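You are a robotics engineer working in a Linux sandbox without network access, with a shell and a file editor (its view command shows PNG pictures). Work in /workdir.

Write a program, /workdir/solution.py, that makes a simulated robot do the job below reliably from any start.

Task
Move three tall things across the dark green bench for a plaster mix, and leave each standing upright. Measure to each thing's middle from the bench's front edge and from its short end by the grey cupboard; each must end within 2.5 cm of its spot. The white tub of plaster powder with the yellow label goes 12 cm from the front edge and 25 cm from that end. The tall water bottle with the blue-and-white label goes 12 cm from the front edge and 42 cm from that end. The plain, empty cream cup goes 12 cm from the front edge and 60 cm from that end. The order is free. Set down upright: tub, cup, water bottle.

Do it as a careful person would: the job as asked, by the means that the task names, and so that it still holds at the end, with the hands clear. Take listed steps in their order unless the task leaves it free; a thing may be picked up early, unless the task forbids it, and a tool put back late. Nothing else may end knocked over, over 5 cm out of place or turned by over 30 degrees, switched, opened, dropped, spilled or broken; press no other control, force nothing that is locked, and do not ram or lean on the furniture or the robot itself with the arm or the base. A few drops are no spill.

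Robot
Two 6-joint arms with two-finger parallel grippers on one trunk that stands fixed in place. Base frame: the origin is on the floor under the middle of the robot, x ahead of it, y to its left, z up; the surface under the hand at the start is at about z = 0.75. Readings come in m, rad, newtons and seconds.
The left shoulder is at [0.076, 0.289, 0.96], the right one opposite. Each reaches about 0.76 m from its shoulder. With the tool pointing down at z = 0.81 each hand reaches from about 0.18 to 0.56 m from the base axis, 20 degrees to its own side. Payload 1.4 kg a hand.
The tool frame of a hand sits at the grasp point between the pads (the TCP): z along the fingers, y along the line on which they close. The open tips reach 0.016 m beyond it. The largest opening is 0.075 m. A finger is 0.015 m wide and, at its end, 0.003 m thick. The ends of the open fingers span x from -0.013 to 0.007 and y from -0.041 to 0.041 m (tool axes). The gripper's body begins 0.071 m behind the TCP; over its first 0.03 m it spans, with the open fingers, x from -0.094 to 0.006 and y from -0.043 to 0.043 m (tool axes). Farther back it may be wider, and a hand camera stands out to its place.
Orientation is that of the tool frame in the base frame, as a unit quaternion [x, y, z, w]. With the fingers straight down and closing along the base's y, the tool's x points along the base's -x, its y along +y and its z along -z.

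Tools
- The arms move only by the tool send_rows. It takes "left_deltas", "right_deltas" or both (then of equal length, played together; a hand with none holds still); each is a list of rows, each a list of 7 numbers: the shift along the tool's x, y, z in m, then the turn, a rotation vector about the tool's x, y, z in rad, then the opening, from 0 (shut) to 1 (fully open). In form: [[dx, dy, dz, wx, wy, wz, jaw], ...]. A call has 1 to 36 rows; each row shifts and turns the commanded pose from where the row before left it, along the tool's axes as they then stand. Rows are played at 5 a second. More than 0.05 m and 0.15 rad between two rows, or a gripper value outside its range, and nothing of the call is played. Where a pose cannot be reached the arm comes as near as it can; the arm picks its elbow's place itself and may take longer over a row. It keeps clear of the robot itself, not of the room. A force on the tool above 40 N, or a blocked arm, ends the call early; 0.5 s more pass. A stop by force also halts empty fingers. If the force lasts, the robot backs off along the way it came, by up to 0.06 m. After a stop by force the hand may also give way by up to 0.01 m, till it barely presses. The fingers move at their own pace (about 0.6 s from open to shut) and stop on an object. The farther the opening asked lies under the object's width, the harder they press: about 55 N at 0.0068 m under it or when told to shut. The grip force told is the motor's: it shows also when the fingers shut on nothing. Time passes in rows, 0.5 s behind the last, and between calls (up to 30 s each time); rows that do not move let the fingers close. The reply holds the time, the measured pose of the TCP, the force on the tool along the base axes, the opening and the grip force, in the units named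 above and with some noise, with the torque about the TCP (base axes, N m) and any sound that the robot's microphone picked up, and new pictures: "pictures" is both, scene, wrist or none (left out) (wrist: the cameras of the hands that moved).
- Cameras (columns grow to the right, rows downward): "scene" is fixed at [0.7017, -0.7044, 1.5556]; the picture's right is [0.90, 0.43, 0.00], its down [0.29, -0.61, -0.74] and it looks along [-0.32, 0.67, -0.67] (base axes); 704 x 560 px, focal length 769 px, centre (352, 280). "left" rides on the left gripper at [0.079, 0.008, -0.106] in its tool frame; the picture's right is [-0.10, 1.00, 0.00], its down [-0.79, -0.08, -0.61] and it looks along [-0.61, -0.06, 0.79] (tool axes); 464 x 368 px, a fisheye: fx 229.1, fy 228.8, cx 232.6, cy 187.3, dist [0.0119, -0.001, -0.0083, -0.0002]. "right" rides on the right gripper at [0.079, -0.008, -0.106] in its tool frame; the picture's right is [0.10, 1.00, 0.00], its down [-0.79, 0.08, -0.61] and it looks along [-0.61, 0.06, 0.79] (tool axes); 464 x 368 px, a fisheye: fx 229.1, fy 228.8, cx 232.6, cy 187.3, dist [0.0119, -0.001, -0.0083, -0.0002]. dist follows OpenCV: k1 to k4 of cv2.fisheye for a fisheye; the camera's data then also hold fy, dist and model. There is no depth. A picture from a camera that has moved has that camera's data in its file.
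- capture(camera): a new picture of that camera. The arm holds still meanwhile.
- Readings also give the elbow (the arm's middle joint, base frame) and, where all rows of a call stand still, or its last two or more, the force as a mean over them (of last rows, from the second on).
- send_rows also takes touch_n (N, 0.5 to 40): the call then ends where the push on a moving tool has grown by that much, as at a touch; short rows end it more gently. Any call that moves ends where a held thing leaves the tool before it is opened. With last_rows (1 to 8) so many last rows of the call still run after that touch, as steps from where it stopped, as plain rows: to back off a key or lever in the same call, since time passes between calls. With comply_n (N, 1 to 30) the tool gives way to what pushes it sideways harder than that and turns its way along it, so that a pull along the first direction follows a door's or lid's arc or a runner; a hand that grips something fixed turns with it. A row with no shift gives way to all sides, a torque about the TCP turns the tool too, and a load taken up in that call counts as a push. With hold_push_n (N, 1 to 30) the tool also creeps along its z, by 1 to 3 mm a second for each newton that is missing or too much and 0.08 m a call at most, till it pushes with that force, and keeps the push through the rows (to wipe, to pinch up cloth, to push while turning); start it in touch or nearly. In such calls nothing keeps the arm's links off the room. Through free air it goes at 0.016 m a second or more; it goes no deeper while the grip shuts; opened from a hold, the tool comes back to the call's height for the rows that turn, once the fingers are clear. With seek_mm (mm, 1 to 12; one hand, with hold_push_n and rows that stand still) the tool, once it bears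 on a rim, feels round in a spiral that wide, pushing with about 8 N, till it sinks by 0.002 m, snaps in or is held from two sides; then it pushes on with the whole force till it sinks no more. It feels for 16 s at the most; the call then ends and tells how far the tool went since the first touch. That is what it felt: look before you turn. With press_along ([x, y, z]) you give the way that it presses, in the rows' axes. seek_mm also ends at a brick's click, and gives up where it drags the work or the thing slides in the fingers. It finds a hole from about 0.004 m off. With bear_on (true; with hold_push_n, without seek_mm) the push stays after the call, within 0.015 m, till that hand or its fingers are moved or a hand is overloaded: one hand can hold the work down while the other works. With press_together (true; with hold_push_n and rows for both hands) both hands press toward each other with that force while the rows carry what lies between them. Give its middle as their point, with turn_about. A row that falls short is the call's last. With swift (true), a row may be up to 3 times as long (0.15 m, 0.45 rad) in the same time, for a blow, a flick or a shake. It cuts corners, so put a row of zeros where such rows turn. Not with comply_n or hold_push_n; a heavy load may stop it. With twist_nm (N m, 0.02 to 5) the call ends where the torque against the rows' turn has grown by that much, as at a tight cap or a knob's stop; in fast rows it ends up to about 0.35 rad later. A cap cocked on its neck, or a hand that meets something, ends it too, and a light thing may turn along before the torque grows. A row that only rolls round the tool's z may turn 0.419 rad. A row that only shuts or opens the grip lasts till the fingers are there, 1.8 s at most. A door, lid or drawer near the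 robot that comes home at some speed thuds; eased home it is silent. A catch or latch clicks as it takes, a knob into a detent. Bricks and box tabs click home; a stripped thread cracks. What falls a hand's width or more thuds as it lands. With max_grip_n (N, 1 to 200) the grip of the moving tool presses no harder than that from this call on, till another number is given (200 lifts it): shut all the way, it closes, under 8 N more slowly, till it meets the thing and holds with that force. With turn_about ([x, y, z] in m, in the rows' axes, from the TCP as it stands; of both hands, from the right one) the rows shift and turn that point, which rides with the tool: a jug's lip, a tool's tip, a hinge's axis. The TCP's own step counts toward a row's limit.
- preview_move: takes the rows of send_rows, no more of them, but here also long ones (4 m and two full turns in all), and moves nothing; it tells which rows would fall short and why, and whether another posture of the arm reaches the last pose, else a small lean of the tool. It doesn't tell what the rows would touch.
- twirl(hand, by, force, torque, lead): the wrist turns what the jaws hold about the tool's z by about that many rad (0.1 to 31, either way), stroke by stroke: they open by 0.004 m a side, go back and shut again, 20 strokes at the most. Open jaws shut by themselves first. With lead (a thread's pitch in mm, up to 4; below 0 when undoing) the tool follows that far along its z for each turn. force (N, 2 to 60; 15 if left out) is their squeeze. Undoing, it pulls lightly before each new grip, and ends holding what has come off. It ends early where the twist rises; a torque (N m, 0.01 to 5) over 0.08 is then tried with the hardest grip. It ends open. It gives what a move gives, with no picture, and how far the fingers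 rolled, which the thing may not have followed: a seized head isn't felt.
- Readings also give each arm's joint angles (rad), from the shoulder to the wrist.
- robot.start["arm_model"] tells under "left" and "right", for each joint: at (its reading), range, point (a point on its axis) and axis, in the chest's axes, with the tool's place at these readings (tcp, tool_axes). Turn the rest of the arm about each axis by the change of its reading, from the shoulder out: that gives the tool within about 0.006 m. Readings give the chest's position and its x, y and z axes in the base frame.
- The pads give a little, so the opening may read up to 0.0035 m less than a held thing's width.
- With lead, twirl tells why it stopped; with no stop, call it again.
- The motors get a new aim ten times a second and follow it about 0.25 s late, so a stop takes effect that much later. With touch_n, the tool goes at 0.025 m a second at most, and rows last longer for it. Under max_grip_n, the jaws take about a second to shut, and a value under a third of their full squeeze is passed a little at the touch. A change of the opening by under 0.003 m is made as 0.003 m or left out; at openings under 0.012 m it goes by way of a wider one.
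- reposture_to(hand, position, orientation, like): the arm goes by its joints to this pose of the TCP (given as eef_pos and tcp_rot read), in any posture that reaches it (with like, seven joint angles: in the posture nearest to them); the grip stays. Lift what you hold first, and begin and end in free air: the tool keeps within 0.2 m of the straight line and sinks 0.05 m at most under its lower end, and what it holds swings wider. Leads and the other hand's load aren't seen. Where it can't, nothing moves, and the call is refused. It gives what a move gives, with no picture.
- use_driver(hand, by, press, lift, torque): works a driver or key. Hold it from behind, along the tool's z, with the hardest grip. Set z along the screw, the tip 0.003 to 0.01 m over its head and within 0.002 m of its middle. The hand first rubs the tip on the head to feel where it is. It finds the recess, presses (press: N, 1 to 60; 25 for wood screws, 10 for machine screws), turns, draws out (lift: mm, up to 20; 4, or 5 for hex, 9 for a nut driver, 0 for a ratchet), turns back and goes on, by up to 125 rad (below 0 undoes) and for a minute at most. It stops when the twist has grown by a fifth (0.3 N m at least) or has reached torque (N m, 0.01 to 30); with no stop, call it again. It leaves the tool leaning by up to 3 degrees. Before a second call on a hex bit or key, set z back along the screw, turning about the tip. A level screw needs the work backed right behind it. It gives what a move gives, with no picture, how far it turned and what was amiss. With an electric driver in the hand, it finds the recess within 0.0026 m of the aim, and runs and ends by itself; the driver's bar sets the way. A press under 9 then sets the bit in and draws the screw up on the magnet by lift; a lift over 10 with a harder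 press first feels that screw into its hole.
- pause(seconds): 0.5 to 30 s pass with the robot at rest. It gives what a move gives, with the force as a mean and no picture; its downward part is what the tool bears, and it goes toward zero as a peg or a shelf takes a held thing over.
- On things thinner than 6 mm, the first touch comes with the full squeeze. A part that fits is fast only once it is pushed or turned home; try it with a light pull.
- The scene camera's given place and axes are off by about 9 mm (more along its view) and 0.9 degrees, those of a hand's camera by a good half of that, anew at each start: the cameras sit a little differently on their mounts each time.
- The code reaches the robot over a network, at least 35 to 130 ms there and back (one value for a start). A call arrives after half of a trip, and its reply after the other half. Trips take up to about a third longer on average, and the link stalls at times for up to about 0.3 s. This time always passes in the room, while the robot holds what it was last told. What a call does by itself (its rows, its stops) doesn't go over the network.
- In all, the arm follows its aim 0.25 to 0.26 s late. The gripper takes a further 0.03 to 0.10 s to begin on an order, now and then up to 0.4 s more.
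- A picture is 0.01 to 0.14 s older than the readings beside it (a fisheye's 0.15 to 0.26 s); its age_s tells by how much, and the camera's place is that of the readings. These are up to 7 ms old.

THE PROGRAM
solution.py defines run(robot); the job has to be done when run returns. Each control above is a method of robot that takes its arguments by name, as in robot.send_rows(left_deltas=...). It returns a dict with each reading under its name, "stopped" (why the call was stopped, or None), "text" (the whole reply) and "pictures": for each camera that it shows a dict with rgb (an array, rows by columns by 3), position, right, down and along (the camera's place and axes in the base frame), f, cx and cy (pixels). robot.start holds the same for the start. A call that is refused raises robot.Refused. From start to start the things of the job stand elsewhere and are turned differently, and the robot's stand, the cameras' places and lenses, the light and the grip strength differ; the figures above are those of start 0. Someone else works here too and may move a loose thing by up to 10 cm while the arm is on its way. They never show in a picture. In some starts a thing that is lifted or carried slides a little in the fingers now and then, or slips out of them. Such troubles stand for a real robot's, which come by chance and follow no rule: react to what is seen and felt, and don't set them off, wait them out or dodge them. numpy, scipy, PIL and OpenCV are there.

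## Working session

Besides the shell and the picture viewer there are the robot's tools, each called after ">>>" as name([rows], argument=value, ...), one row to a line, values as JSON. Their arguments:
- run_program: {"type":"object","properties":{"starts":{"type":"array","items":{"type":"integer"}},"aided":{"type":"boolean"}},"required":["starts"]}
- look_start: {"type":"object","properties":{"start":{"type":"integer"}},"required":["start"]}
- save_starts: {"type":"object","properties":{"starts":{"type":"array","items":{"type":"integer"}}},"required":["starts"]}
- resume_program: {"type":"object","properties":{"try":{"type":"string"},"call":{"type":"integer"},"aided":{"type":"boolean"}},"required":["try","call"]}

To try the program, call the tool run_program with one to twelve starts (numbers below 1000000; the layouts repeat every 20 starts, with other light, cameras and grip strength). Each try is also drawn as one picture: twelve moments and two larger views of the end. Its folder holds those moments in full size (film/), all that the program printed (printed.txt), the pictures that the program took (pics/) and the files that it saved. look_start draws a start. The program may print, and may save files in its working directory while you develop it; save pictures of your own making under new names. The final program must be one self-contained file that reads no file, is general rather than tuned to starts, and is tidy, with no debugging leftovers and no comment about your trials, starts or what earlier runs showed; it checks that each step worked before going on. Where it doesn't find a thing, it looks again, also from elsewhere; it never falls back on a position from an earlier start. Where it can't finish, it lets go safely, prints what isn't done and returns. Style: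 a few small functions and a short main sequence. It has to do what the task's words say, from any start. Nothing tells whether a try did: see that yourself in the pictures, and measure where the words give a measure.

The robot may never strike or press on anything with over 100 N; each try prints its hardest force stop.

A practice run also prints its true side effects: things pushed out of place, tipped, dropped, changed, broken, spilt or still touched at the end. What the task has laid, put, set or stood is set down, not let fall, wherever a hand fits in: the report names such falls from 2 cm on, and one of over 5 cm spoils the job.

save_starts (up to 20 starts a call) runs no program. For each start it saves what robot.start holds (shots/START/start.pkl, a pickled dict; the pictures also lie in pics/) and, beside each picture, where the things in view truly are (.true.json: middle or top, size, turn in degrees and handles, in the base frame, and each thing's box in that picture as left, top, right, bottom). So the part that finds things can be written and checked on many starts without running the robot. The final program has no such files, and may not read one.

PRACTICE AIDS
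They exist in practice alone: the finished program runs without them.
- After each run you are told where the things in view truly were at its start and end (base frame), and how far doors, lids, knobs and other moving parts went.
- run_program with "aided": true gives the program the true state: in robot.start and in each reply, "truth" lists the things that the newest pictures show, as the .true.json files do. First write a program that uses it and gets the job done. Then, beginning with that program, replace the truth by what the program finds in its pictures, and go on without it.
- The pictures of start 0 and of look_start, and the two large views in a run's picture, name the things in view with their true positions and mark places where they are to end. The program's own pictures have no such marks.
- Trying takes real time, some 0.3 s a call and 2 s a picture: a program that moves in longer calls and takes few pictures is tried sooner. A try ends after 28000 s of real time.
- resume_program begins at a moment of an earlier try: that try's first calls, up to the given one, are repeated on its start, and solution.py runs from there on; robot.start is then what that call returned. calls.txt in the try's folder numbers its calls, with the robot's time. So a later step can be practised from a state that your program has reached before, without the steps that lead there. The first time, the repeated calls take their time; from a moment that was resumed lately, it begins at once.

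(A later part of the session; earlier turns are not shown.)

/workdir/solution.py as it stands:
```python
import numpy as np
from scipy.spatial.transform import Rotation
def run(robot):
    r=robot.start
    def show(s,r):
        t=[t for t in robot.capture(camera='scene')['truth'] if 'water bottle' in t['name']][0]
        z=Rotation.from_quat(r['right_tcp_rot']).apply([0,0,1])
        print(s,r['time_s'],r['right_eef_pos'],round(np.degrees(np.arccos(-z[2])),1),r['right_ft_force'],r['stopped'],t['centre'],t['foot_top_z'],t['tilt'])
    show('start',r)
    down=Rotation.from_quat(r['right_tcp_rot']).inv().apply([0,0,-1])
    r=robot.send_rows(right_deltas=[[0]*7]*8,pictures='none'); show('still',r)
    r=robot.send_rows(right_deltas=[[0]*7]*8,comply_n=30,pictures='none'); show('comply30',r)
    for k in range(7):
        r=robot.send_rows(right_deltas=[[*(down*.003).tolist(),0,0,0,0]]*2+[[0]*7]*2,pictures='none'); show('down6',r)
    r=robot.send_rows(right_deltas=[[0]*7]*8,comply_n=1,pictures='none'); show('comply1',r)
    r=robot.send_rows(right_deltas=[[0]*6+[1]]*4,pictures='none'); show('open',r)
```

>>> resume_program(try="runs/008_start0", call=198, aided=true)

```text
start 0: the program ran to its end; ended at 299 s after 23 calls; force stops 0; side effects: none; picture: runs/010_start0/film.png
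truly, at the start (base frame, m): plaster tub middle [0.532, -0.231, 0.795], turned -90.0 degrees; workbench top [0.595, -0.29, 0.75], turned -90.0 degrees; instrument cup middle [0.314, 0.052, 0.798], turned 36.0 degrees; water bottle middle [0.675, -0.009, 0.856], turned 168.0 degrees; green mixing bowl middle [0.53, 0.16, 0.788], turned -90.0 degrees; kitchen scale tare button middle [0.494, 0.275, 0.769], slid to -0.0 (shut 0.0, open 0.002); lid middle [0.675, -0.009, 0.96], turned 168.0 degrees; top bench drawer unit drawer middle [0.499, 0.15, 0.636], slid to 0.0 (shut 0.0, open 0.495); articulator upper arm middle [0.651, 0.21, 0.804], turned to -0.0 degrees (shut 0.0, open 115.0); kitchen scale middle [0.58, 0.33, 0.759], turned -90.0 degrees; brass hinge articulator middle [0.665, 0.21, 0.785], turned -90.0 degrees; water beaker middle [0.69, 0.13, 0.798], turned -90.0 degrees; yellow note middle [0.692, -0.532, 1.027], turned -90.0 degrees
truly, at the end (base frame, m): plaster tub middle [0.347, 0.202, 0.795], turned -31.0 degrees; workbench top [0.595, -0.29, 0.75], turned -90.0 degrees; instrument cup middle [0.352, -0.147, 0.798], turned -19.0 degrees; water bottle middle [0.682, -0.006, 0.856], turned 167.0 degrees; lid middle [0.682, -0.006, 0.96], turned 167.0 degrees; water beaker middle [0.69, 0.13, 0.798], turned -90.0 degrees; plaster mixing spatula middle [0.79, -0.127, 0.755], turned -90.0 degrees; blue bottle cap middle [0.89, 0.11, 0.903], turned -90.0 degrees; articulator upper arm middle [0.651, 0.21, 0.804], turned to -0.0 degrees (shut 0.0, open 115.0); green mixing bowl middle [0.53, 0.16, 0.788], turned -90.0 degrees; alcohol bottle middle [0.89, 0.11, 0.829], turned -90.0 degrees; brass hinge articulator middle [0.665, 0.21, 0.785],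 turned -90.0 degrees; brass flame snuffer middle [0.88, -0.179, 0.756], turned -90.0 degrees; kitchen scale tare button middle [0.494, 0.275, 0.769], slid to -0.0 (shut 0.0, open 0.002); black phone middle [0.713, -0.38, 0.829], turned -46.0 degrees; top bench drawer unit drawer middle [0.499, 0.15, 0.636], slid to 0.0 (shut 0.0, open 0.495)
truly, parts that move: kitchen scale tare button slides from 0 (shut) to 2 (open) mm: -0 at the start, -0 to -0 on the way, -0 at the end; top bench drawer unit drawer slides from 0 (shut) to 495 (open) mm: 0 at the start, 0 to 0 on the way, 0 at the end; articulator upper arm turns from 0 (shut) to 115 (open) degrees: -0 at the start, -0 to -0 on the way, -0 at the end
start 280.4 [0.6755, -0.0082, 0.9662] 72.8 [-0.5, -0.5, -2.8] None [0.673, -0.01, 0.878] [0.771, 0.985] 0
still 282.7 [0.6756, -0.0081, 0.9667] 72.8 [-0.3, -0.6, -2.9] None [0.673, -0.01, 0.879] [0.772, 0.985] 0
comply30 284.9 [0.6756, -0.0081, 0.9671] 73.0 [-0.4, -0.2, -3.7] None [0.673, -0.009, 0.879] [0.772, 0.986] 0
down6 286.3 [0.6759, -0.0075, 0.9681] 73.3 [-0.2, -1.0, -1.6] None [0.675, -0.009, 0.881] [0.774, 0.988] 0
down6 287.8 [0.6777, -0.007, 0.9711] 74.2 [3.8, 1.5, 0.1] None [0.677, -0.008, 0.884] [0.777, 0.991] 1
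down6 289.2 [0.6775, -0.0069, 0.9699] 74.5 [1.5, 1.0, 0.3] None [0.678, -0.007, 0.883] [0.776, 0.991] 1
down6 290.6 [0.6777, -0.0067, 0.9687] 74.9 [-0.3, 0.2, 1.0] None [0.678, -0.007, 0.882] [0.774, 0.99] 2
down6 292.0 [0.6782, -0.0063, 0.9615] 74.9 [1.5, 0.2, 1.4] None [0.679, -0.007, 0.875] [0.767, 0.983] 2
down6 293.5 [0.6784, -0.0062, 0.9556] 74.9 [0.2, 0.6, 1.5] None [0.679, -0.007, 0.869] [0.761, 0.977] 2
down6 294.9 [0.6788, -0.0062, 0.9476] 74.6 [-1.4, -0.4, 0.4] None [0.679, -0.007, 0.861] [0.753, 0.969] 2
comply1 297.1 [0.6788, -0.0062, 0.9474] 74.7 [-2.1, -1.7, -0.2] None [0.679, -0.007, 0.861] [0.753, 0.968] 2
open 298.9 [0.6805, -0.0049, 0.9516] 75.8 [0.4, 0.7, 1.3] None [0.682, -0.006, 0.856] [0.75, 0.963] 0
```

```bash
cd /workdir; ls; ls dev runs; cat build.sh; cat dev/p1_head.py dev/p2_geo.py
```

```text
build.sh
dev
kin0.py
pics
runs
shots
solution.py
start0
summary.py
t1.py
t10.py
t11.py
t12.py
t13.py
t14.py
t15.py
t16.py
t2.py
t3.py
t4.py
t5.py
t6.py
t7.py
t8.py
t9.py
t_ik.py
v
dev:
base.py
cam.py
collect.py
core.py
data.py
exp1.py
exp2.py
fit.py
hook.py
p1_head.py
p2_geo.py
p3_see.py
p4_arm.py
p5_plan.py
p6_main.py
replay.py

runs:
002_start1
003_start0
003_start1
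003_start2
003_start3
003_start4
003_start5
003_start6
003_start7
003_start8
003_start9
004_start10
004_start11
004_start12
004_start13
004_start14
004_start15
004_start16
004_start17
004_start18
004_start19
005_start1
005_start3
006_start1
006_start3
007_start3
008_start0
008_start11
008_start2
008_start3
008_start5
008_start8
009_start0
010_start0
cd /workdir; cat dev/p[1-6]_*.py > dev/core.py; if [ "$1" = final ]; then cp dev/core.py solution.py; else cat dev/core.py dev/hook.py > solution.py; fi
"""Stand the plaster tub, the water bottle and the cup on their spots along the bench's front edge.

All cameras are aligned with the bench's edges, and the things are found by colour and outline.
Each thing is gripped under the eye of the hand's camera (tub and cup by the rim, the bottle by
its cap), carried just above the bench round whatever is in the way, set down and measured anew.
Lengths are in m and angles in rad; a pose is a shift and a rotation vector, a frame is 4 x 4.
"""
from dataclasses import dataclass, field, replace
from functools import cache
from itertools import product

import cv2
import numpy as np
from scipy import ndimage
from scipy.optimize import least_squares
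from scipy.sparse import csr_matrix
from scipy.sparse.csgraph import dijkstra
from scipy.spatial.transform import Rotation

# The bench's own axes: x from the cupboard end along the front edge, y from that edge to the back.
BENCH_Z = 0.75
BENCH_SIZE = np.array([1.48, 0.73])
SEAM = 0.27                     # the joint in the bench top
BOARD = np.array([0.8, SEAM])   # the near corner of the flat board before the shelf unit
SHELF = np.array([0.78, 0.41])  # the near corner of the shelf unit
CLUTTER_TOP = BENCH_Z + 0.1     # bowl, scale and the like stay under this
TRAVEL_Z = BENCH_Z + 0.25       # a hand that keeps above this clears the bottle

CLOSE_ENOUGH = 0.016            # leaves room for measuring error within the 0.025 allowed
HOVER = 0.05                    # height over the grip from which the hand takes aim
MAX_MOVES = 8

CELL = 0.01
GRID = np.stack(np.meshgrid(np.arange(0.1, 1.0, CELL), np.arange(-0.6, 0.6, CELL), indexing="ij"), -1)
CELLS = GRID.reshape(-1, 2)

SIDES = {"left": 1, "right": -1}
# Where the hands look over the bench from (x, y, z, heading and tilt in degrees). They wait at "rest".
LOOKOUTS = {
    "near": {"left": (0.30, 0.30, 1.04, -25, 14), "right": (0.29, -0.22, 1.04, 30, 14)},
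    "far": {"left": (0.42, 0.18, 1.08, -30, 35), "right": (0.38, -0.15, 1.08, 5, 35)},
    "high": {"left": (0.42, 0.10, 1.2, -10, 50), "right": (0.40, -0.08, 1.2, 15, 50)},
    "rest": {"left": (0.30, 0.40, 1.07, -28, 42), "right": (0.26, -0.29, 1.07, 25, 42)},
}
# The hand and wrist as balls (x, y, z, radius) in the tool's axes.
HAND_BALLS = np.array([
    [-0.003, 0.025, 0.003, 0.014], [-0.003, -0.025, 0.003, 0.014],
    [-0.015, 0.03, -0.035, 0.026], [-0.015, -0.03, -0.035, 0.026],
    [-0.02, 0.04, -0.075, 0.032], [-0.02, -0.04, -0.075, 0.032],
    [-0.07, 0.035, -0.075, 0.032], [-0.07, -0.035, -0.075, 0.032],
    [0.082, 0, -0.11, 0.022], [0.04, 0, -0.12, 0.02],
    [-0.044, 0, -0.14, 0.04], [-0.11, 0, -0.166, 0.05], [-0.044, 0, -0.24, 0.05]])
# The two sides of an open finger as the hand's camera sees them, in the tool's axes.
FINGER_OUTER = np.array([[6, 40.5, 11.4], [6, 44.9, -12.2], [6, 52.2, -29.9], [6, 57.6, -42.8]]) / 1000
FINGER_INNER = np.array([[1.2, 37.5, 17.6], [-10.7, 37.5, 10.7], [-21.8, 37.5, -4.1], [-30.9, 37.5, -18.4]]) / 1000


class Mishap(Exception):
    """A step did not work out."""


# ---------------------------------------------------------------- geometry

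def frame_of(pose):
    frame = np.eye(4)
    frame[:3, :3], frame[:3, 3] = cv2.Rodrigues(np.array(pose[3:], float))[0], pose[:3]
    return frame


def pose_of(frame):
    return np.r_[frame[:3, 3], Rotation.from_matrix(frame[:3, :3]).as_rotvec()]


def placed(frame, points):
    return points @ frame[:3, :3].T + frame[:3, 3]


def shifted(frames, by):
    frames = np.array(frames)
    frames[..., :3, 3] += by
    return frames


def at_height(xy, z):
    return np.concatenate([xy, np.full(xy.shape[:-1] + (1,), z)], -1)


def tool_frames(positions, headings, tilt, lean=0.0):
    """Tool frames with the fingers raised by tilt from straight down, towards each heading."""
    angles = np.stack(np.broadcast_arrays(headings, lean, np.pi - tilt), -1)
    frames = np.tile(np.eye(4), angles.shape[:-1] + (1, 1))
    frames[..., :3, :3] = Rotation.from_euler("ZXY", angles).as_matrix()
    frames[..., :3, 3] = positions
    return frames


def ramp(values, zero, one):
    return np.clip((values - zero) / (one - zero), 0, 1)


def cell_at(xy):
    index = np.rint((xy - CELLS[0]) / CELL).astype(int)
    return np.ravel_multi_index((index[..., 0], index[..., 1]), GRID.shape[:2], mode="clip")


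# ---------------------------------------------------------------- bodies and their outlines
# An outline holds three rows of points: on it, a little further along it, and a little inside it.

def straight_outline(start, end, inward, count):
    points = np.linspace(start, end, count)
    return np.array([points, points + 0.001 * np.subtract(end, start), points + 0.001 * np.array(inward)])


@dataclass(eq=False)
class Bench:
    pose: np.ndarray

    def outlines(self, _eye):
        yield "top", straight_outline((0.02, 0, 0), (1.2, 0, 0), (0, 1, 0), 70)
        yield "top", straight_outline((0, 0.02, 0), (0, 0.7, 0), (1, 0, 0), 50)
        yield "top", straight_outline((0.02, BENCH_SIZE[1], 0), (0.7, BENCH_SIZE[1], 0), (0, -1, 0), 30)
        yield "line", straight_outline((0.02, SEAM, 0), (0.75, SEAM, 0), (0, 1, 0), 40)

    def measure(self, xy):
        """Distances from the cupboard end and from the front edge."""
        return (xy - self.pose[:2]) @ frame_of(self.pose)[:2, :2]

    def point(self, measures):
        return self.pose[:2] + frame_of(self.pose)[:2, :2] @ measures

    def inside(self, xy):
        """How far within the bench's edges."""
        measures = self.measure(xy)
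        return np.minimum(measures, BENCH_SIZE - measures).min(-1)

    def away_from(self, corner, xy):
        """How far from what fills the bench behind and beyond this corner."""
        return np.linalg.norm(np.maximum(corner - self.measure(xy), 0), axis=-1)


@dataclass(eq=False)
class Fingers:
    pose: np.ndarray

    def outlines(self, _eye):
        sides = ((FINGER_OUTER, -1), (FINGER_INNER, 1))
        for sign, (corners, inward) in product((1, -1), sides):
            corners = corners * (1, sign, 1)
            pieces = [straight_outline(a, b, (0, sign * inward, 0), 6) for a, b in zip(corners, corners[1:])]
            yield "shade", np.concatenate(pieces, 1)


@dataclass(eq=False)
class Thing:
    name: str
    spot: tuple         # from the cupboard end, from the front edge
    radius: float
    height: float
    colour: str         # of the part whose outline is traced
    part: tuple         # that part: its lower and upper height, and its radius at each
    marks: tuple        # rings of colour that tell it: colour, weight, radius, lower and upper height
    grip: tuple         # distance from the axis, height, lean of the wall
    jaw: float          # opening before the grip
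    tilts: tuple        # of the fingers, in degrees from straight down
    lift: float         # carrying height
    play: float         # how far it may lean in the fingers
    pose: np.ndarray = field(default_factory=lambda: np.zeros(6))

    def outlines(self, eye):
        low, high, r_low, r_high = self.part

        def wall(angle, share):
            radius = r_low + (r_high - r_low) * share
            return np.c_[radius * np.cos(angle), radius * np.sin(angle), low + (high - low) * share]

        at_eye = r_low + (r_high - r_low) * (eye[2] - low) / (high - low)
        half = np.arccos(np.clip(at_eye / np.hypot(*eye[:2]), -1, 1))
        steps, ones = np.linspace(0.08, 0.92, 14), np.ones(14)
        near, far = half * (2 * steps - 1), half + 2 * (np.pi - half) * steps
        arcs = np.r_[far if eye[2] > high else near, near if eye[2] > low else far]
        angle = np.arctan2(eye[1], eye[0]) + np.r_[arcs, half * ones, -half * ones]
        share, on_arc = np.r_[ones, 0 * ones, steps, steps], np.arange(56) < 28
        points = wall(angle, share)
        along = wall(angle + 0.02 * on_arc, share + 0.02 * ~on_arc)
        yield self.colour, np.array([points, along, points + 0.02 * ((0, 0, (low + high) / 2) - points)])


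def things_of_the_job():
    return [
        Thing("tub", spot=(0.25, 0.12), radius=0.046, height=0.09,
              colour="pale", part=(0, 0.09, 0.040, 0.0458),
              marks=(("pale", 1, 0.034, 0.01, 0.085), ("bench", -2, 0.034, 0.01, 0.085),
                     ("yellow", 1.5, 0.03, 0.01, 0.05), ("bench", 0.6, 0.07, 0, 0.09)),
              grip=(0.042, 0.073, 0.064), jaw=0.6, tilts=(20, 30, 40, 50, 58), lift=0.02, play=0.1),
        Thing("bottle", spot=(0.42, 0.12), radius=0.033, height=0.216,
              colour="blue", part=(0.1965, 0.215, 0.0151, 0.0151),
              marks=(("blue", 1.2, 0.006, 0.2, 0.212), ("bench", -0.5, 0.02, 0.08, 0.11),
                     ("blue", 1, 0.025, 0.07, 0.12)),
              grip=(0, 0.203, 0), jaw=1.0, tilts=(45, 55, 65, 75, 85), lift=0.02, play=0.01),
        Thing("cup", spot=(0.60, 0.12), radius=0.034, height=0.095,
              colour="pale", part=(0, 0.095, 0.0297, 0.033),
              marks=(("pale", 1, 0.022, 0.01, 0.09), ("bench", -2, 0.022, 0.01, 0.09),
                     ("yellow", -1.5, 0.022, 0.01, 0.05), ("bench", 0.8, 0.055, 0, 0.095)),
              grip=(0.029, 0.078, 0.035), jaw=0.55, tilts=(20, 30, 40, 50), lift=0.02, play=0.1),
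    ]
```

```bash
cd /workdir; cat dev/p3_see.py
```

```text
# ---------------------------------------------------------------- seeing

def camera_frame(picture):
    axes = np.array([picture[key] for key in ("right", "down", "along")]).T
    return frame_of(np.r_[picture["position"], Rotation.from_matrix(axes).as_rotvec()])


def tints(rgb):
    """Red over green, blue over green, and brightness, as logarithms."""
    red, green, blue = np.log(cv2.GaussianBlur(rgb.astype(np.float32), (0, 0), 1) + 4).transpose(2, 0, 1)
    return np.dstack([red - green, blue - green, green])


def colour_maps(rgb, bench_tint):
    """For each colour, how much each pixel has of it (0 to 1), judged against the bench's green."""
    red, blue, light = (tints(rgb) - bench_tint).transpose(2, 0, 1)
    green, lit = ramp(np.hypot(red, 0.7 * blue), 0.10, 0.03), ramp(light, -0.9, -0.6)
    return {
        "bench": green * ramp(light, -1.4, -1.0),
        "top": green * lit,
        "pale": ramp(red, 0.02, 0.11) * ramp(red, 0.45, 0.3) * lit,
        "yellow": ramp(blue, -0.1, -0.22) * ramp(red, 0.02, 0.1) * ramp(red, 0.35, 0.25) * lit,
        "blue": ramp(blue, 0.1, 0.4),
        "shade": -1.5 * light,
        "rgb": cv2.GaussianBlur(rgb.astype(np.float32), (0, 0), 0.7),
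    }


def pixels_of(picture, points):
    """Where points, given in the camera's axes, lie in the picture."""
    aside = np.hypot(points[..., 0], points[..., 1]) + 1e-12
    angle = np.arctan2(aside, points[..., 2])
    seen = np.minimum(angle, 1.3)
    if "dist" in picture:
        radius = seen * np.polyval([*picture["dist"][::-1], 1], seen ** 2)
    else:
        radius = np.tan(seen)
    focal = np.array([picture["f"], picture.get("fy", picture["f"])])
    return (picture["cx"], picture["cy"]) + focal * points[..., :2] * ((radius + angle - seen) / aside)[..., None]


def sample(image, pixels):
    """The image's values at rows of pixels; NaN outside it."""
    return cv2.remap(image.astype(np.float32, copy=False), pixels.astype(np.float32), None, cv2.INTER_LINEAR,
                     borderMode=cv2.BORDER_CONSTANT, borderValue=(np.nan,) * 4)


class Camera:
    """A camera on a carrier (a tool, or the room). Its pose is the error in the carrier's told place."""

    def __init__(self, name, picture, carrier=None):
        self.name, self.pose, self.tint = name, np.zeros(6), None
        self.on_hand = carrier is not None
        self.told_mount = np.linalg.inv(carrier) @ camera_frame(picture) if self.on_hand else np.eye(4)
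        self.mount = self.told_mount
        self.spread = np.repeat((0.005, 0.04) if self.on_hand else (0.007, 0.011), 3)

    def learn_tint(self, picture):
        """The bench's colour: the commonest greenish tint among what lies at its height within reach."""
        points = placed(np.linalg.inv(camera_frame(picture)), at_height(GRID[15:60, 25:95], BENCH_Z))
        seen = sample(tints(picture["rgb"]), pixels_of(picture, points)).reshape(-1, 3)
        seen = seen[(seen[:, 0] > -0.35) & (seen[:, 2] > np.log(45))]
        if len(seen) < 50:
            raise Mishap(f"the {self.name} camera does not see the bench")
        self.tint = np.median(seen[seen[:, 0] <= np.quantile(seen[:, 0], 0.4)], 0)
        for _ in range(3):
            self.tint = np.median(seen[np.hypot(*(seen - self.tint).T[:2]) < 0.05], 0)

    def learn_mount(self, picture):
        """Find how the camera really sits on its hand, from where it sees the open fingers."""
        view = View(self, picture, masked=False)
        view.carrier, self.pose = np.eye(4), np.zeros(6)
        support = align([view], [Fingers(np.zeros(6))], {view: np.repeat((0.005, 0.005), 3)}, (24, 14, 8, 4, 3))
        if min(support.values()) < 6:
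            raise Mishap(f"the {self.name} camera does not make out its fingers")
        self.mount = view.frame()

    def blind(self, picture, opening):
        """The pixels that the lens's rim and the camera's own hand take up."""
        rows, columns = np.indices(picture["rgb"].shape[:2])
        blind = (np.hypot(columns - picture["cx"], rows - picture["cy"]) > 1.08 * picture["f"]).astype(np.uint8)
        finger = np.vstack([FINGER_INNER, (-0.06, 0.0375, -0.06), (0.006, 0.07, -0.06), FINGER_OUTER[::-1]])
        finger[:, 1] -= (0.075 - opening) / 2
        body = np.array([(-0.05, y, -0.055) for y in np.linspace(-0.08, 0.08, 5)] + [(0, 0.07, -0.17), (0, -0.07, -0.17)])
        for part in (finger, finger * (1, -1, 1), body):
            corners = pixels_of(picture, placed(np.linalg.inv(self.mount), part))
            cv2.fillPoly(blind, [np.rint(corners).astype(np.int32)], 1)
        return cv2.dilate(blind, np.ones((7, 7))) > 0


class View:
    """A picture, sorted into colours. Its pose is its own small error on top of its camera's."""

    def __init__(self, camera, picture, opening=0.075, masked=True):
        self.camera, self.picture, self.pose = camera, picture, np.zeros(6)
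        self.carrier = camera_frame(picture) @ np.linalg.inv(camera.told_mount)
        self.spread = np.repeat((0.003, 0.015), 3) * camera.on_hand
        self.maps = colour_maps(picture["rgb"], camera.tint)
        if camera.on_hand and masked:
            blind = camera.blind(picture, opening)
            for image in self.maps.values():
                image[blind] = np.nan

    def frame(self):
        return self.carrier @ frame_of(self.camera.pose + self.pose) @ self.camera.mount

    def project(self, points, frame=np.eye(4)):
        return pixels_of(self.picture, placed(np.linalg.inv(self.frame()) @ frame, points))

    def colour_at(self, colour, points):
        return sample(self.maps[colour], self.project(points))

    def trace(self, colour, outline, frame, reach):
        """Seek the outline within reach pixels across it: its points, where they show, and its normals."""
        pixels, along, inward = self.project(outline, frame)
        normals = (along - pixels)[:, ::-1] * (1, -1)
        normals /= np.linalg.norm(normals, axis=1, keepdims=True) + 1e-12
        normals *= -np.sign(np.sum((inward - pixels) * normals, 1))[:, None]
        offsets = np.arange(-reach - 3, reach + 3.1, 0.5)
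        across = pixels[:, None] + offsets[:, None] * normals[:, None]
        rgb, offsets = sample(self.maps["rgb"], across), offsets[6:-6]
        if colour == "line":
            light, bench = np.log(rgb[..., 1] + 1), sample(self.maps["bench"], across)
            dip = 12 * (np.minimum(light[:, :-12], light[:, 12:]) - light[:, 6:-6])
            step, sharpness = np.minimum(dip, 1.5) * np.minimum(bench[:, :-12], bench[:, 12:]), np.maximum(dip, 0)
        else:
            amount = sample(self.maps[colour], across)
            step, sharpness = amount[:, :-12] - amount[:, 12:], np.linalg.norm(rgb[:, 7:-5] - rgb[:, 5:-7], axis=2)
        step = np.nan_to_num(step)
        best = np.argmax(cv2.blur(step, (7, 1)) - 0.1 * (offsets / reach) ** 2, 1)
        found = step[np.arange(len(best)), best] > 0.5
        weights = (abs(offsets - offsets[best, None]) <= 2.5) * np.nan_to_num(sharpness) ** 4 + 1e-12
        edge = pixels + normals * (weights @ offsets / weights.sum(1))[:, None]
        return outline[0, found], edge[found], normals[found]


def align(views, bodies, spreads, reaches):
    """Adjust the poses in spreads (owner: how far each part may be off) till the bodies' outlines lie
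    on the edges in the views. Returns how many points bear out each (body, number of its outline)."""
    free = {owner: np.flatnonzero(spread) for owner, spread in spreads.items()}
    scale = np.concatenate([np.asarray(spreads[owner])[parts] for owner, parts in free.items()])
    values = np.concatenate([owner.pose[parts] for owner, parts in free.items()])
    expected = np.concatenate([owner.pose[parts] * (owner in bodies) for owner, parts in free.items()])

    def adopt(values):
        for owner, parts in free.items():
            owner.pose[parts], values = values[:len(parts)], values[len(parts):]

    def misses(view, body, points, edge, normals):
        return np.sum((view.project(points, frame_of(body.pose)) - edge) * normals, 1)

    def strain(values, traces, slack):
        adopt(values)
        miss = np.concatenate([misses(*pair, *found) for pair, found in traces.items()]) / slack
        return np.r_[np.sign(miss) * np.sqrt(np.log1p(miss ** 2)), (values - expected) / scale]

    def trace_all(view, body, reach):
        frame = frame_of(body.pose)
        eye = (np.linalg.inv(frame) @ view.frame())[:3, 3]
        return [view.trace(colour, outline, frame, reach) for colour, outline in body.outlines(eye)]

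    for reach in reaches:
        traces = {pair: [np.concatenate(part) for part in zip(*trace_all(*pair, reach))]
                  for pair in product(views, bodies)}
        values = least_squares(strain, values, x_scale=0.01, max_nfev=7, args=(traces, reach / 5)).x
        adopt(values)
    support = {}
    for view, body in product(views, bodies):
        for number, found in enumerate(trace_all(view, body, reaches[-1])):
            support[body, number] = support.get((body, number), 0) + np.sum(abs(misses(view, body, *found)) < 1.2)
    return support


def rough_bench(views):
    """The bench-sized rectangle before the robot that takes in the most green and has a green front strip."""
    step, edge = 0.02, -1.8
    plane = np.stack(np.meshgrid(*[np.arange(edge, -edge, step)] * 2), -1)
    seen = np.array([ramp(view.colour_at("bench", at_height(plane, BENCH_Z)), 0.7, 0.95) for view in views])
    near = np.linalg.norm(plane, axis=-1) < 1.2
    green, other = near * np.nansum(seen, 0), near * np.nansum(1 - seen, 0)
    facing = (plane[..., 0] < -0.1) & (plane[..., 0] > -1.3) & (plane[..., 1] > 0)

    def covered(image, turned, size):
        image = np.nan_to_num(sample(image, (turned - edge) / step))
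        return cv2.boxFilter(image, -1, [round(side / step) for side in size], anchor=(0, 0),
                             normalize=False, borderType=cv2.BORDER_CONSTANT)

    fits = []
    for yaw in np.radians(np.arange(-178, 0, 2)):
        turned = plane @ frame_of((0, 0, 0, 0, 0, yaw))[:2, :2].T
        score = facing * (covered(green, turned, BENCH_SIZE) - covered(other, turned, BOARD))
        fits.append((score.max(), *turned.reshape(-1, 2)[score.argmax()], BENCH_Z, 0, 0, yaw))
    return Bench(np.array(max(fits)[1:]))


def likeness(thing, views):
    """For each cell, how much the views look as if the thing stood there."""
    total = 0
    for view in views:
        score = 0
        for colour, weight, radius, low, high in thing.marks:
            angles = 2.4 * np.arange(20)
            ring = np.c_[radius * np.cos(angles), radius * np.sin(angles), np.linspace(low, high, 20)]
            score += weight * np.nan_to_num(view.colour_at(colour, at_height(CELLS, BENCH_Z)[:, None] + ring)).mean(1)
        score = np.maximum(score, -0.5).reshape(GRID.shape[:2])
        total += score + ndimage.maximum_filter(score, 3)
    return total.ravel() / 2


def likeliest_pose(thing, views, allowed):
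    """Of the few places whose colours suit the thing best, the one where its outline shows best too."""
    score, fits = np.where(allowed, likeness(thing, views), 0), []
    for _ in range(3):
        cell = score.argmax()
        guess = replace(thing, pose=np.r_[CELLS[cell], BENCH_Z, 0, 0, 0])
        support = align(views, [guess], {guess: (0.02, 0.02, 0, 0, 0, 0)}, (10, 6, 4))
        fits.append((score[cell] * support[guess, 0], guess.pose))
        score[np.linalg.norm(CELLS - CELLS[cell], axis=1) < 0.06] = 0
    return max(fits, key=lambda fit: fit[0])[1]


def behind(thing, view, points):
    """Whether the view's lines of sight through these points meet the thing."""
    eye = view.frame()[:3, 3]
    slope = (points - eye)[..., :2] / (points - eye)[..., 2:]
    foot = eye[:2] + slope * (BENCH_Z - eye[2]) - thing.pose[:2]
    rise = np.clip(-np.sum(foot * slope, -1) / np.sum(slope ** 2, -1), 0, thing.height)
    return np.linalg.norm(foot + slope * rise[..., None], axis=-1) < thing.radius + 0.012


def bare_cells(views, height=0.0, colour="bench"):
    points = at_height(GRID, BENCH_Z + height)
    return np.any([view.colour_at(colour, points) > 0.6 for view in views], 0)


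def cluttered_cells(views, things):
    """Cells that no view shows as bare, unless one of the job's things accounts for that."""
    clutter = np.zeros(GRID.shape[:2], bool)
    for height in (0, 0.06):
        points = at_height(GRID, BENCH_Z + height)
        covered = [(view.colour_at("bench", points) < 0.4) & ~np.any([behind(t, view, points) for t in things], 0)
                   for view in views]
        clutter |= np.any(covered, 0) & ~bare_cells(views, height)
    return ndimage.binary_opening(clutter, np.ones((2, 2)))
```

```bash
cd /workdir; cat dev/p4_arm.py dev/p5_plan.py
```

```text
# ---------------------------------------------------------------- moving

class Arm:
    """One arm. Frames are the tool's true ones: the reading, corrected by what its camera has shown."""

    def __init__(self, robot, hand):
        self.robot, self.hand, self.reading, self.jaw = robot, hand, robot.start, 1.0
        self.base = np.array([0.06, 0.3 * SIDES[hand]])
        self.camera = Camera(hand, robot.start["pictures"][hand], self.told_frame())

    def told_frame(self):
        turn = Rotation.from_quat(self.reading[f"{self.hand}_tcp_rot"]).as_rotvec()
        return frame_of(np.r_[self.reading[f"{self.hand}_eef_pos"], turn])

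    def frame(self):
        return self.told_frame() @ frame_of(self.camera.pose)

    def opening(self):
        return self.reading[f"{self.hand}_opening"]

    def holds(self):
        return self.jaw == 0 and self.opening() > 0.0015

    def reaches(self, frames):
        """Whether the arm gets to these frames with its elbow and wrist short of their ends."""
        frames = frames @ np.linalg.inv(frame_of(self.camera.pose))
        fingers = frames[..., :3, 2]
        wrist = (frames @ (-0.044, 0, -0.1663, 1))[..., :3] - (*self.base, 0.96)
        out = np.hypot(wrist[..., 0], wrist[..., 1])
        pitch = np.arctan2(-fingers[..., 2], np.sum(fingers[..., :2] * wrist[..., :2], -1) / out)
        ahead, up = out - 0.02 - 0.074 * np.cos(pitch), wrist[..., 2] + 0.074 * np.sin(pitch)
        span = np.hypot(ahead, up)
        bend = np.arccos(np.clip((0.2522 ** 2 + span ** 2 - 0.264 ** 2) / (2 * 0.2522 * span), -1, 1))
        wrist_angle = pitch + np.arctan2(up, ahead) - bend - 0.24
        return (span > 0.11) & (span < 0.506) & (abs(wrist_angle) < 1.46) & (wrist[..., 0] > 0.03)

    def overhead(self, frame):
        """The frame raised till the whole hand clears the things, and drawn back into reach."""
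        lowest = np.min(placed(frame, HAND_BALLS[:, :3])[:, 2] - HAND_BALLS[:, 3])
        raised = shifted(frame, (0, 0, max(TRAVEL_Z - lowest, 0)))
        back = np.r_[self.base - frame[:2, 3], 0]
        options = np.array([shifted(raised, share * back) for share in np.arange(0, 0.3, 0.01)])
        return options[np.argmax(self.reaches(options))]

    def send(self, rows, **options):
        for first in range(0, len(rows), 36):
            deltas = [[*map(float, row), self.jaw] for row in rows[first:first + 36]]
            try:
                self.reading = self.robot.send_rows(**{f"{self.hand}_deltas": deltas}, pictures="none", **options)
            except self.robot.Refused as refusal:
                raise Mishap(f"the {self.hand} arm refused to move: {refusal}") from refusal
            if self.reading["stopped"]:
                raise Mishap(f"the {self.hand} arm stopped: {self.reading['stopped']}")

    def move(self, *targets, step=0.035):
        """Go through these frames in straight lines, by at most step a row."""
        rows, now = [], self.told_frame()
        for target in targets:
            target = target @ np.linalg.inv(frame_of(self.camera.pose))
            shift, turn = np.split(pose_of(np.linalg.inv(now) @ target), 2)
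            count = int(max(np.linalg.norm(shift) / step, np.linalg.norm(turn) / 0.1)) + 1
            for done in range(count):
                rows.append(np.r_[Rotation.from_rotvec(-turn * done / count).apply(shift), turn] / count)
            now = target
        self.send(rows + [np.zeros(6)] * 2)
        if self.off(targets[-1]) > 0.035:
            raise Mishap(f"the {self.hand} hand did not get where it was sent")

    def off(self, target):
        return np.linalg.norm(self.frame()[:3, 3] - target[:3, 3])

    def settle(self, target, within):
        """Make up for sag and friction till the tool is at the target."""
        for _ in range(5):
            if self.off(target) < within:
                return
            self.move(target, step=0.012)
        if self.off(target) > within + 0.008:
            raise Mishap(f"the {self.hand} hand stays {self.off(target):.3f} m off its aim")

    def set_jaw(self, jaw, rows=3):
        self.jaw = jaw
        self.send(np.zeros((rows, 6)))

    def lookout(self, name):
        *position, heading, tilt = LOOKOUTS[name][self.hand]
        return tool_frames(position, np.radians(heading), np.radians(tilt))

    def look(self):
        return View(self.camera, self.robot.capture(camera=self.hand)["pictures"][self.hand], self.opening())


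# ---------------------------------------------------------------- planning

@dataclass
class Grip:
    """A way to hold a thing: the hand points away from its arm's base, turned by swing."""
    thing: Thing
    arm: Arm
    tilt: float
    swing: float
    side: int

    def frames(self, xy, z=BENCH_Z):
        """The tool's frames for the thing standing at xy, with its foot at z."""
        aside, height, lean = self.thing.grip
        ahead = 0.026 * (self.tilt - 0.52) * abs(self.side)  # puts the pads' middle on the rim
        heading = np.arctan2(*(xy - self.arm.base).T[::-1]) + self.swing
        offset = (ahead + 1j * self.side * aside) * np.exp(1j * heading)
        positions = at_height(xy + np.stack([offset.real, offset.imag], -1), z + height)
        return tool_frames(positions, heading, self.tilt, -self.side * lean)

    def foot(self, frame):
        """Where the thing's foot is, if the tool at this frame holds it as planned."""
        xy = frame[:2, 3]
        return placed(frame @ np.linalg.inv(self.frames(xy)), at_height(xy, BENCH_Z))


@dataclass
class Move:
    cost: float
    grip: Grip
    route: np.ndarray


def crowding(gap):
    """The cost per metre of passing with this much room."""
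    return np.exp(np.minimum((0.03 - gap) / 0.006, 12))


def grid_links():
    index = np.arange(len(CELLS)).reshape(GRID.shape[:2])
    pairs = [(index[:-1], index[1:]), (index[:, :-1], index[:, 1:]),
             (index[:-1, :-1], index[1:, 1:]), (index[:-1, 1:], index[1:, :-1])]
    first, second = (np.concatenate([cells.ravel() for cells in ends]) for ends in zip(*pairs))
    return first, second, np.linalg.norm(CELLS[first] - CELLS[second], axis=1)


class Planner:
    """Finds the order, grips and routes that keep the things and the hand furthest from everything."""

    def __init__(self, job):
        self.arms, self.bench, self.things, self.failed = job.arms, job.bench, job.things, job.failed
        self.links, clutter = grid_links(), job.clutter & (job.bench.inside(GRID) > 0.025)
        self.from_clutter = ndimage.distance_transform_edt(~clutter).ravel() * CELL - CELL / 2
        self.spots = {thing: job.bench.point(thing.spot) for thing in job.things}

    def thing_gap(self, thing, xy, others):
        gaps = [self.from_clutter[cell_at(xy)], self.bench.away_from(SHELF, xy), self.bench.inside(xy) + 0.01]
        gaps += [np.linalg.norm(xy - place, axis=-1) - other.radius for other, place in others]
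        return np.min(gaps, 0) - thing.radius

    def hand_gap(self, arm, frames, others):
        balls = HAND_BALLS[:, :3] @ frames[:, :3, :3].transpose(0, 2, 1) + frames[:, None, :3, 3]
        forearm = balls[:, -1:] + np.array([[0.2], [0.4]]) * ((*arm.base, 1.1) - balls[:, -1:])
        balls, radii = np.concatenate([balls, forearm], 1), np.r_[HAND_BALLS[:, 3], 0.04, 0.04]
        xy, z = balls[..., :2], balls[..., 2]

        def to_column(distance, above):
            return np.hypot(np.maximum(distance, 0), np.maximum(above, 0))

        idle = next(other for other in self.arms if other is not arm).lookout("rest")
        gaps = [z - BENCH_Z, self.bench.away_from(SHELF, xy), to_column(xy[..., 0] - 0.14, z - 0.92),
                to_column(self.from_clutter[cell_at(xy)], z - CLUTTER_TOP),
                np.linalg.norm(balls - placed(idle, np.array((-0.03, 0, -0.09))), axis=-1) - 0.12]
        gaps += [to_column(np.linalg.norm(xy - place, axis=-1) - other.radius, z - BENCH_Z - other.height)
                 for other, place in others]
        return (np.min(gaps, 0) - radii).min(1)

    def descent_cost(self, grip, xy, others):
        """The cost of the hand's way between overhead and its grip on the thing at xy."""
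        frame = grip.frames(xy)
        hover = shifted(frame, (0, 0, HOVER))
        way = np.concatenate([[frame], np.linspace(hover, grip.arm.overhead(hover), 4)])
        if not grip.arm.reaches(way).all():
            return np.inf
        return 0.03 * crowding(self.hand_gap(grip.arm, way, others)).sum()

    def grips(self, thing):
        sides = (1, -1) if thing.grip[0] else (0,)
        for arm, tilt, swing, side in product(self.arms, thing.tilts, (0, -25, 25), sides):
            grip = Grip(thing, arm, np.radians(tilt), np.radians(swing), side)
            yield grip, 0.004 * (tilt + abs(swing)) + 0.1 * self.failed.count(grip) ** 3

    def carries(self, thing, xy, others):
        """For each grip on the thing at xy: the cost of carrying it to each cell, and the way back."""
        first, second, length = self.links
        on_bench = np.flatnonzero(self.bench.inside(CELLS) > thing.radius)
        room = crowding(self.thing_gap(thing, CELLS, others))
        for grip, awkward in self.grips(thing):
            fixed = awkward + self.descent_cost(grip, xy, others)
            if fixed > 50:
                continue
            frames = grip.frames(CELLS[on_bench], BENCH_Z + thing.lift / 2)
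            within = grip.arm.reaches(frames)
            cells, toll = on_bench[within], np.full(len(CELLS), np.inf)
            toll[cells] = 1 + room[cells] + crowding(self.hand_gap(grip.arm, frames[within], others))
            weights = length * (toll[first] + toll[second]) / 2
            usable = np.isfinite(weights)
            graph = csr_matrix((weights[usable], (first[usable], second[usable])), shape=(len(CELLS),) * 2)
            costs, previous = dijkstra(graph, directed=False, indices=int(cell_at(xy)), return_predecessors=True)
            yield grip, fixed + costs, previous

    def best_move(self, carries, start, end, others):
        options = [(costs[cell_at(end)] + self.descent_cost(grip, end, others), grip, previous)
                   for grip, costs, previous in carries]
        cost, grip, previous = min(options, key=lambda option: option[0], default=(np.inf, None, None))
        if np.isinf(cost):
            return Move(cost, None, np.array([start, end]))
        cells = [cell_at(end)]
        while previous[cells[-1]] >= 0:
            cells.append(previous[cells[-1]])
        route = ndimage.uniform_filter1d(CELLS[cells[::-1]], 3, axis=0, mode="nearest")
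        return Move(cost, grip, np.vstack([start, route[2:-2:2], end]))

    def bring(self, thing, places):
        """The moves that bring one thing to its spot: one, or two with a change of grip between."""
        others = [(other, place) for other, place in places.items() if other is not thing]
        start, spot = places[thing], self.spots[thing]
        outward = list(self.carries(thing, start, others))
        direct = self.best_move(outward, start, spot, others)
        if direct.cost < 2.5 or not outward:
            return [direct]
        inward = list(self.carries(thing, spot, others))
        if not inward:
            return [direct]
        both = sum(np.min([costs for _, costs, _ in ways], 0) for ways in (outward, inward))
        both += 0.1 * crowding(self.thing_gap(thing, CELLS, others) - 0.02)
        relays = [[direct]]
        for cell in np.argsort(both)[:400:20]:
            first, last = self.best_move(outward, start, CELLS[cell], others), self.best_move(inward, spot, CELLS[cell], others)
            relays.append([first, Move(last.cost + 1, last.grip, last.route[::-1])])
        return min(relays, key=total_cost)

    def park(self, thing, places):
        """A move that takes a thing out of the way of the others and of their spots."""
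        others = [(other, place) for other, place in places.items() if other is not thing]
        ways = [(other, point) for other, place in others for point in np.linspace(place, self.spots[other], 12)]
        outward = list(self.carries(thing, places[thing], others))
        costs = np.min([costs for _, costs, _ in outward] or [np.zeros(len(CELLS))], 0)
        cell = np.argmin(costs + 0.01 * crowding(self.thing_gap(thing, CELLS, ways) - 0.03))
        return self.best_move(outward, places[thing], CELLS[cell], others)

    def best_order(self, todo, places):
        @cache
        def moves_of(thing, done):
            return self.bring(thing, {**places, **{other: self.spots[other] for other in done}})

        def finish(done):
            options = [moves_of(thing, done) + finish(done | {thing}) for thing in todo if thing not in done]
            return min(options, key=total_cost, default=[])

        return finish(frozenset())

    def next_move(self, todo):
        places = {thing: thing.pose[:2].copy() for thing in self.things}
        plans = [self.best_order(todo, places)]
        if total_cost(plans[0]) > 12:
            for thing in self.things:
                aside = self.park(thing, places)
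                if aside.cost < 6 and np.linalg.norm(aside.route[-1] - aside.route[0]) > 0.03:
                    plans.append([aside] + self.best_order([*dict.fromkeys([*todo, thing])], {**places, thing: aside.route[-1]}))
        move = min(plans, key=total_cost)[0]
        if move.cost > 60:
            raise Mishap("there is no clear way to move anything")
        return move


def total_cost(moves):
    return sum(min(move.cost, 1000) * (1 - 0.01 * number) for number, move in enumerate(moves))
```

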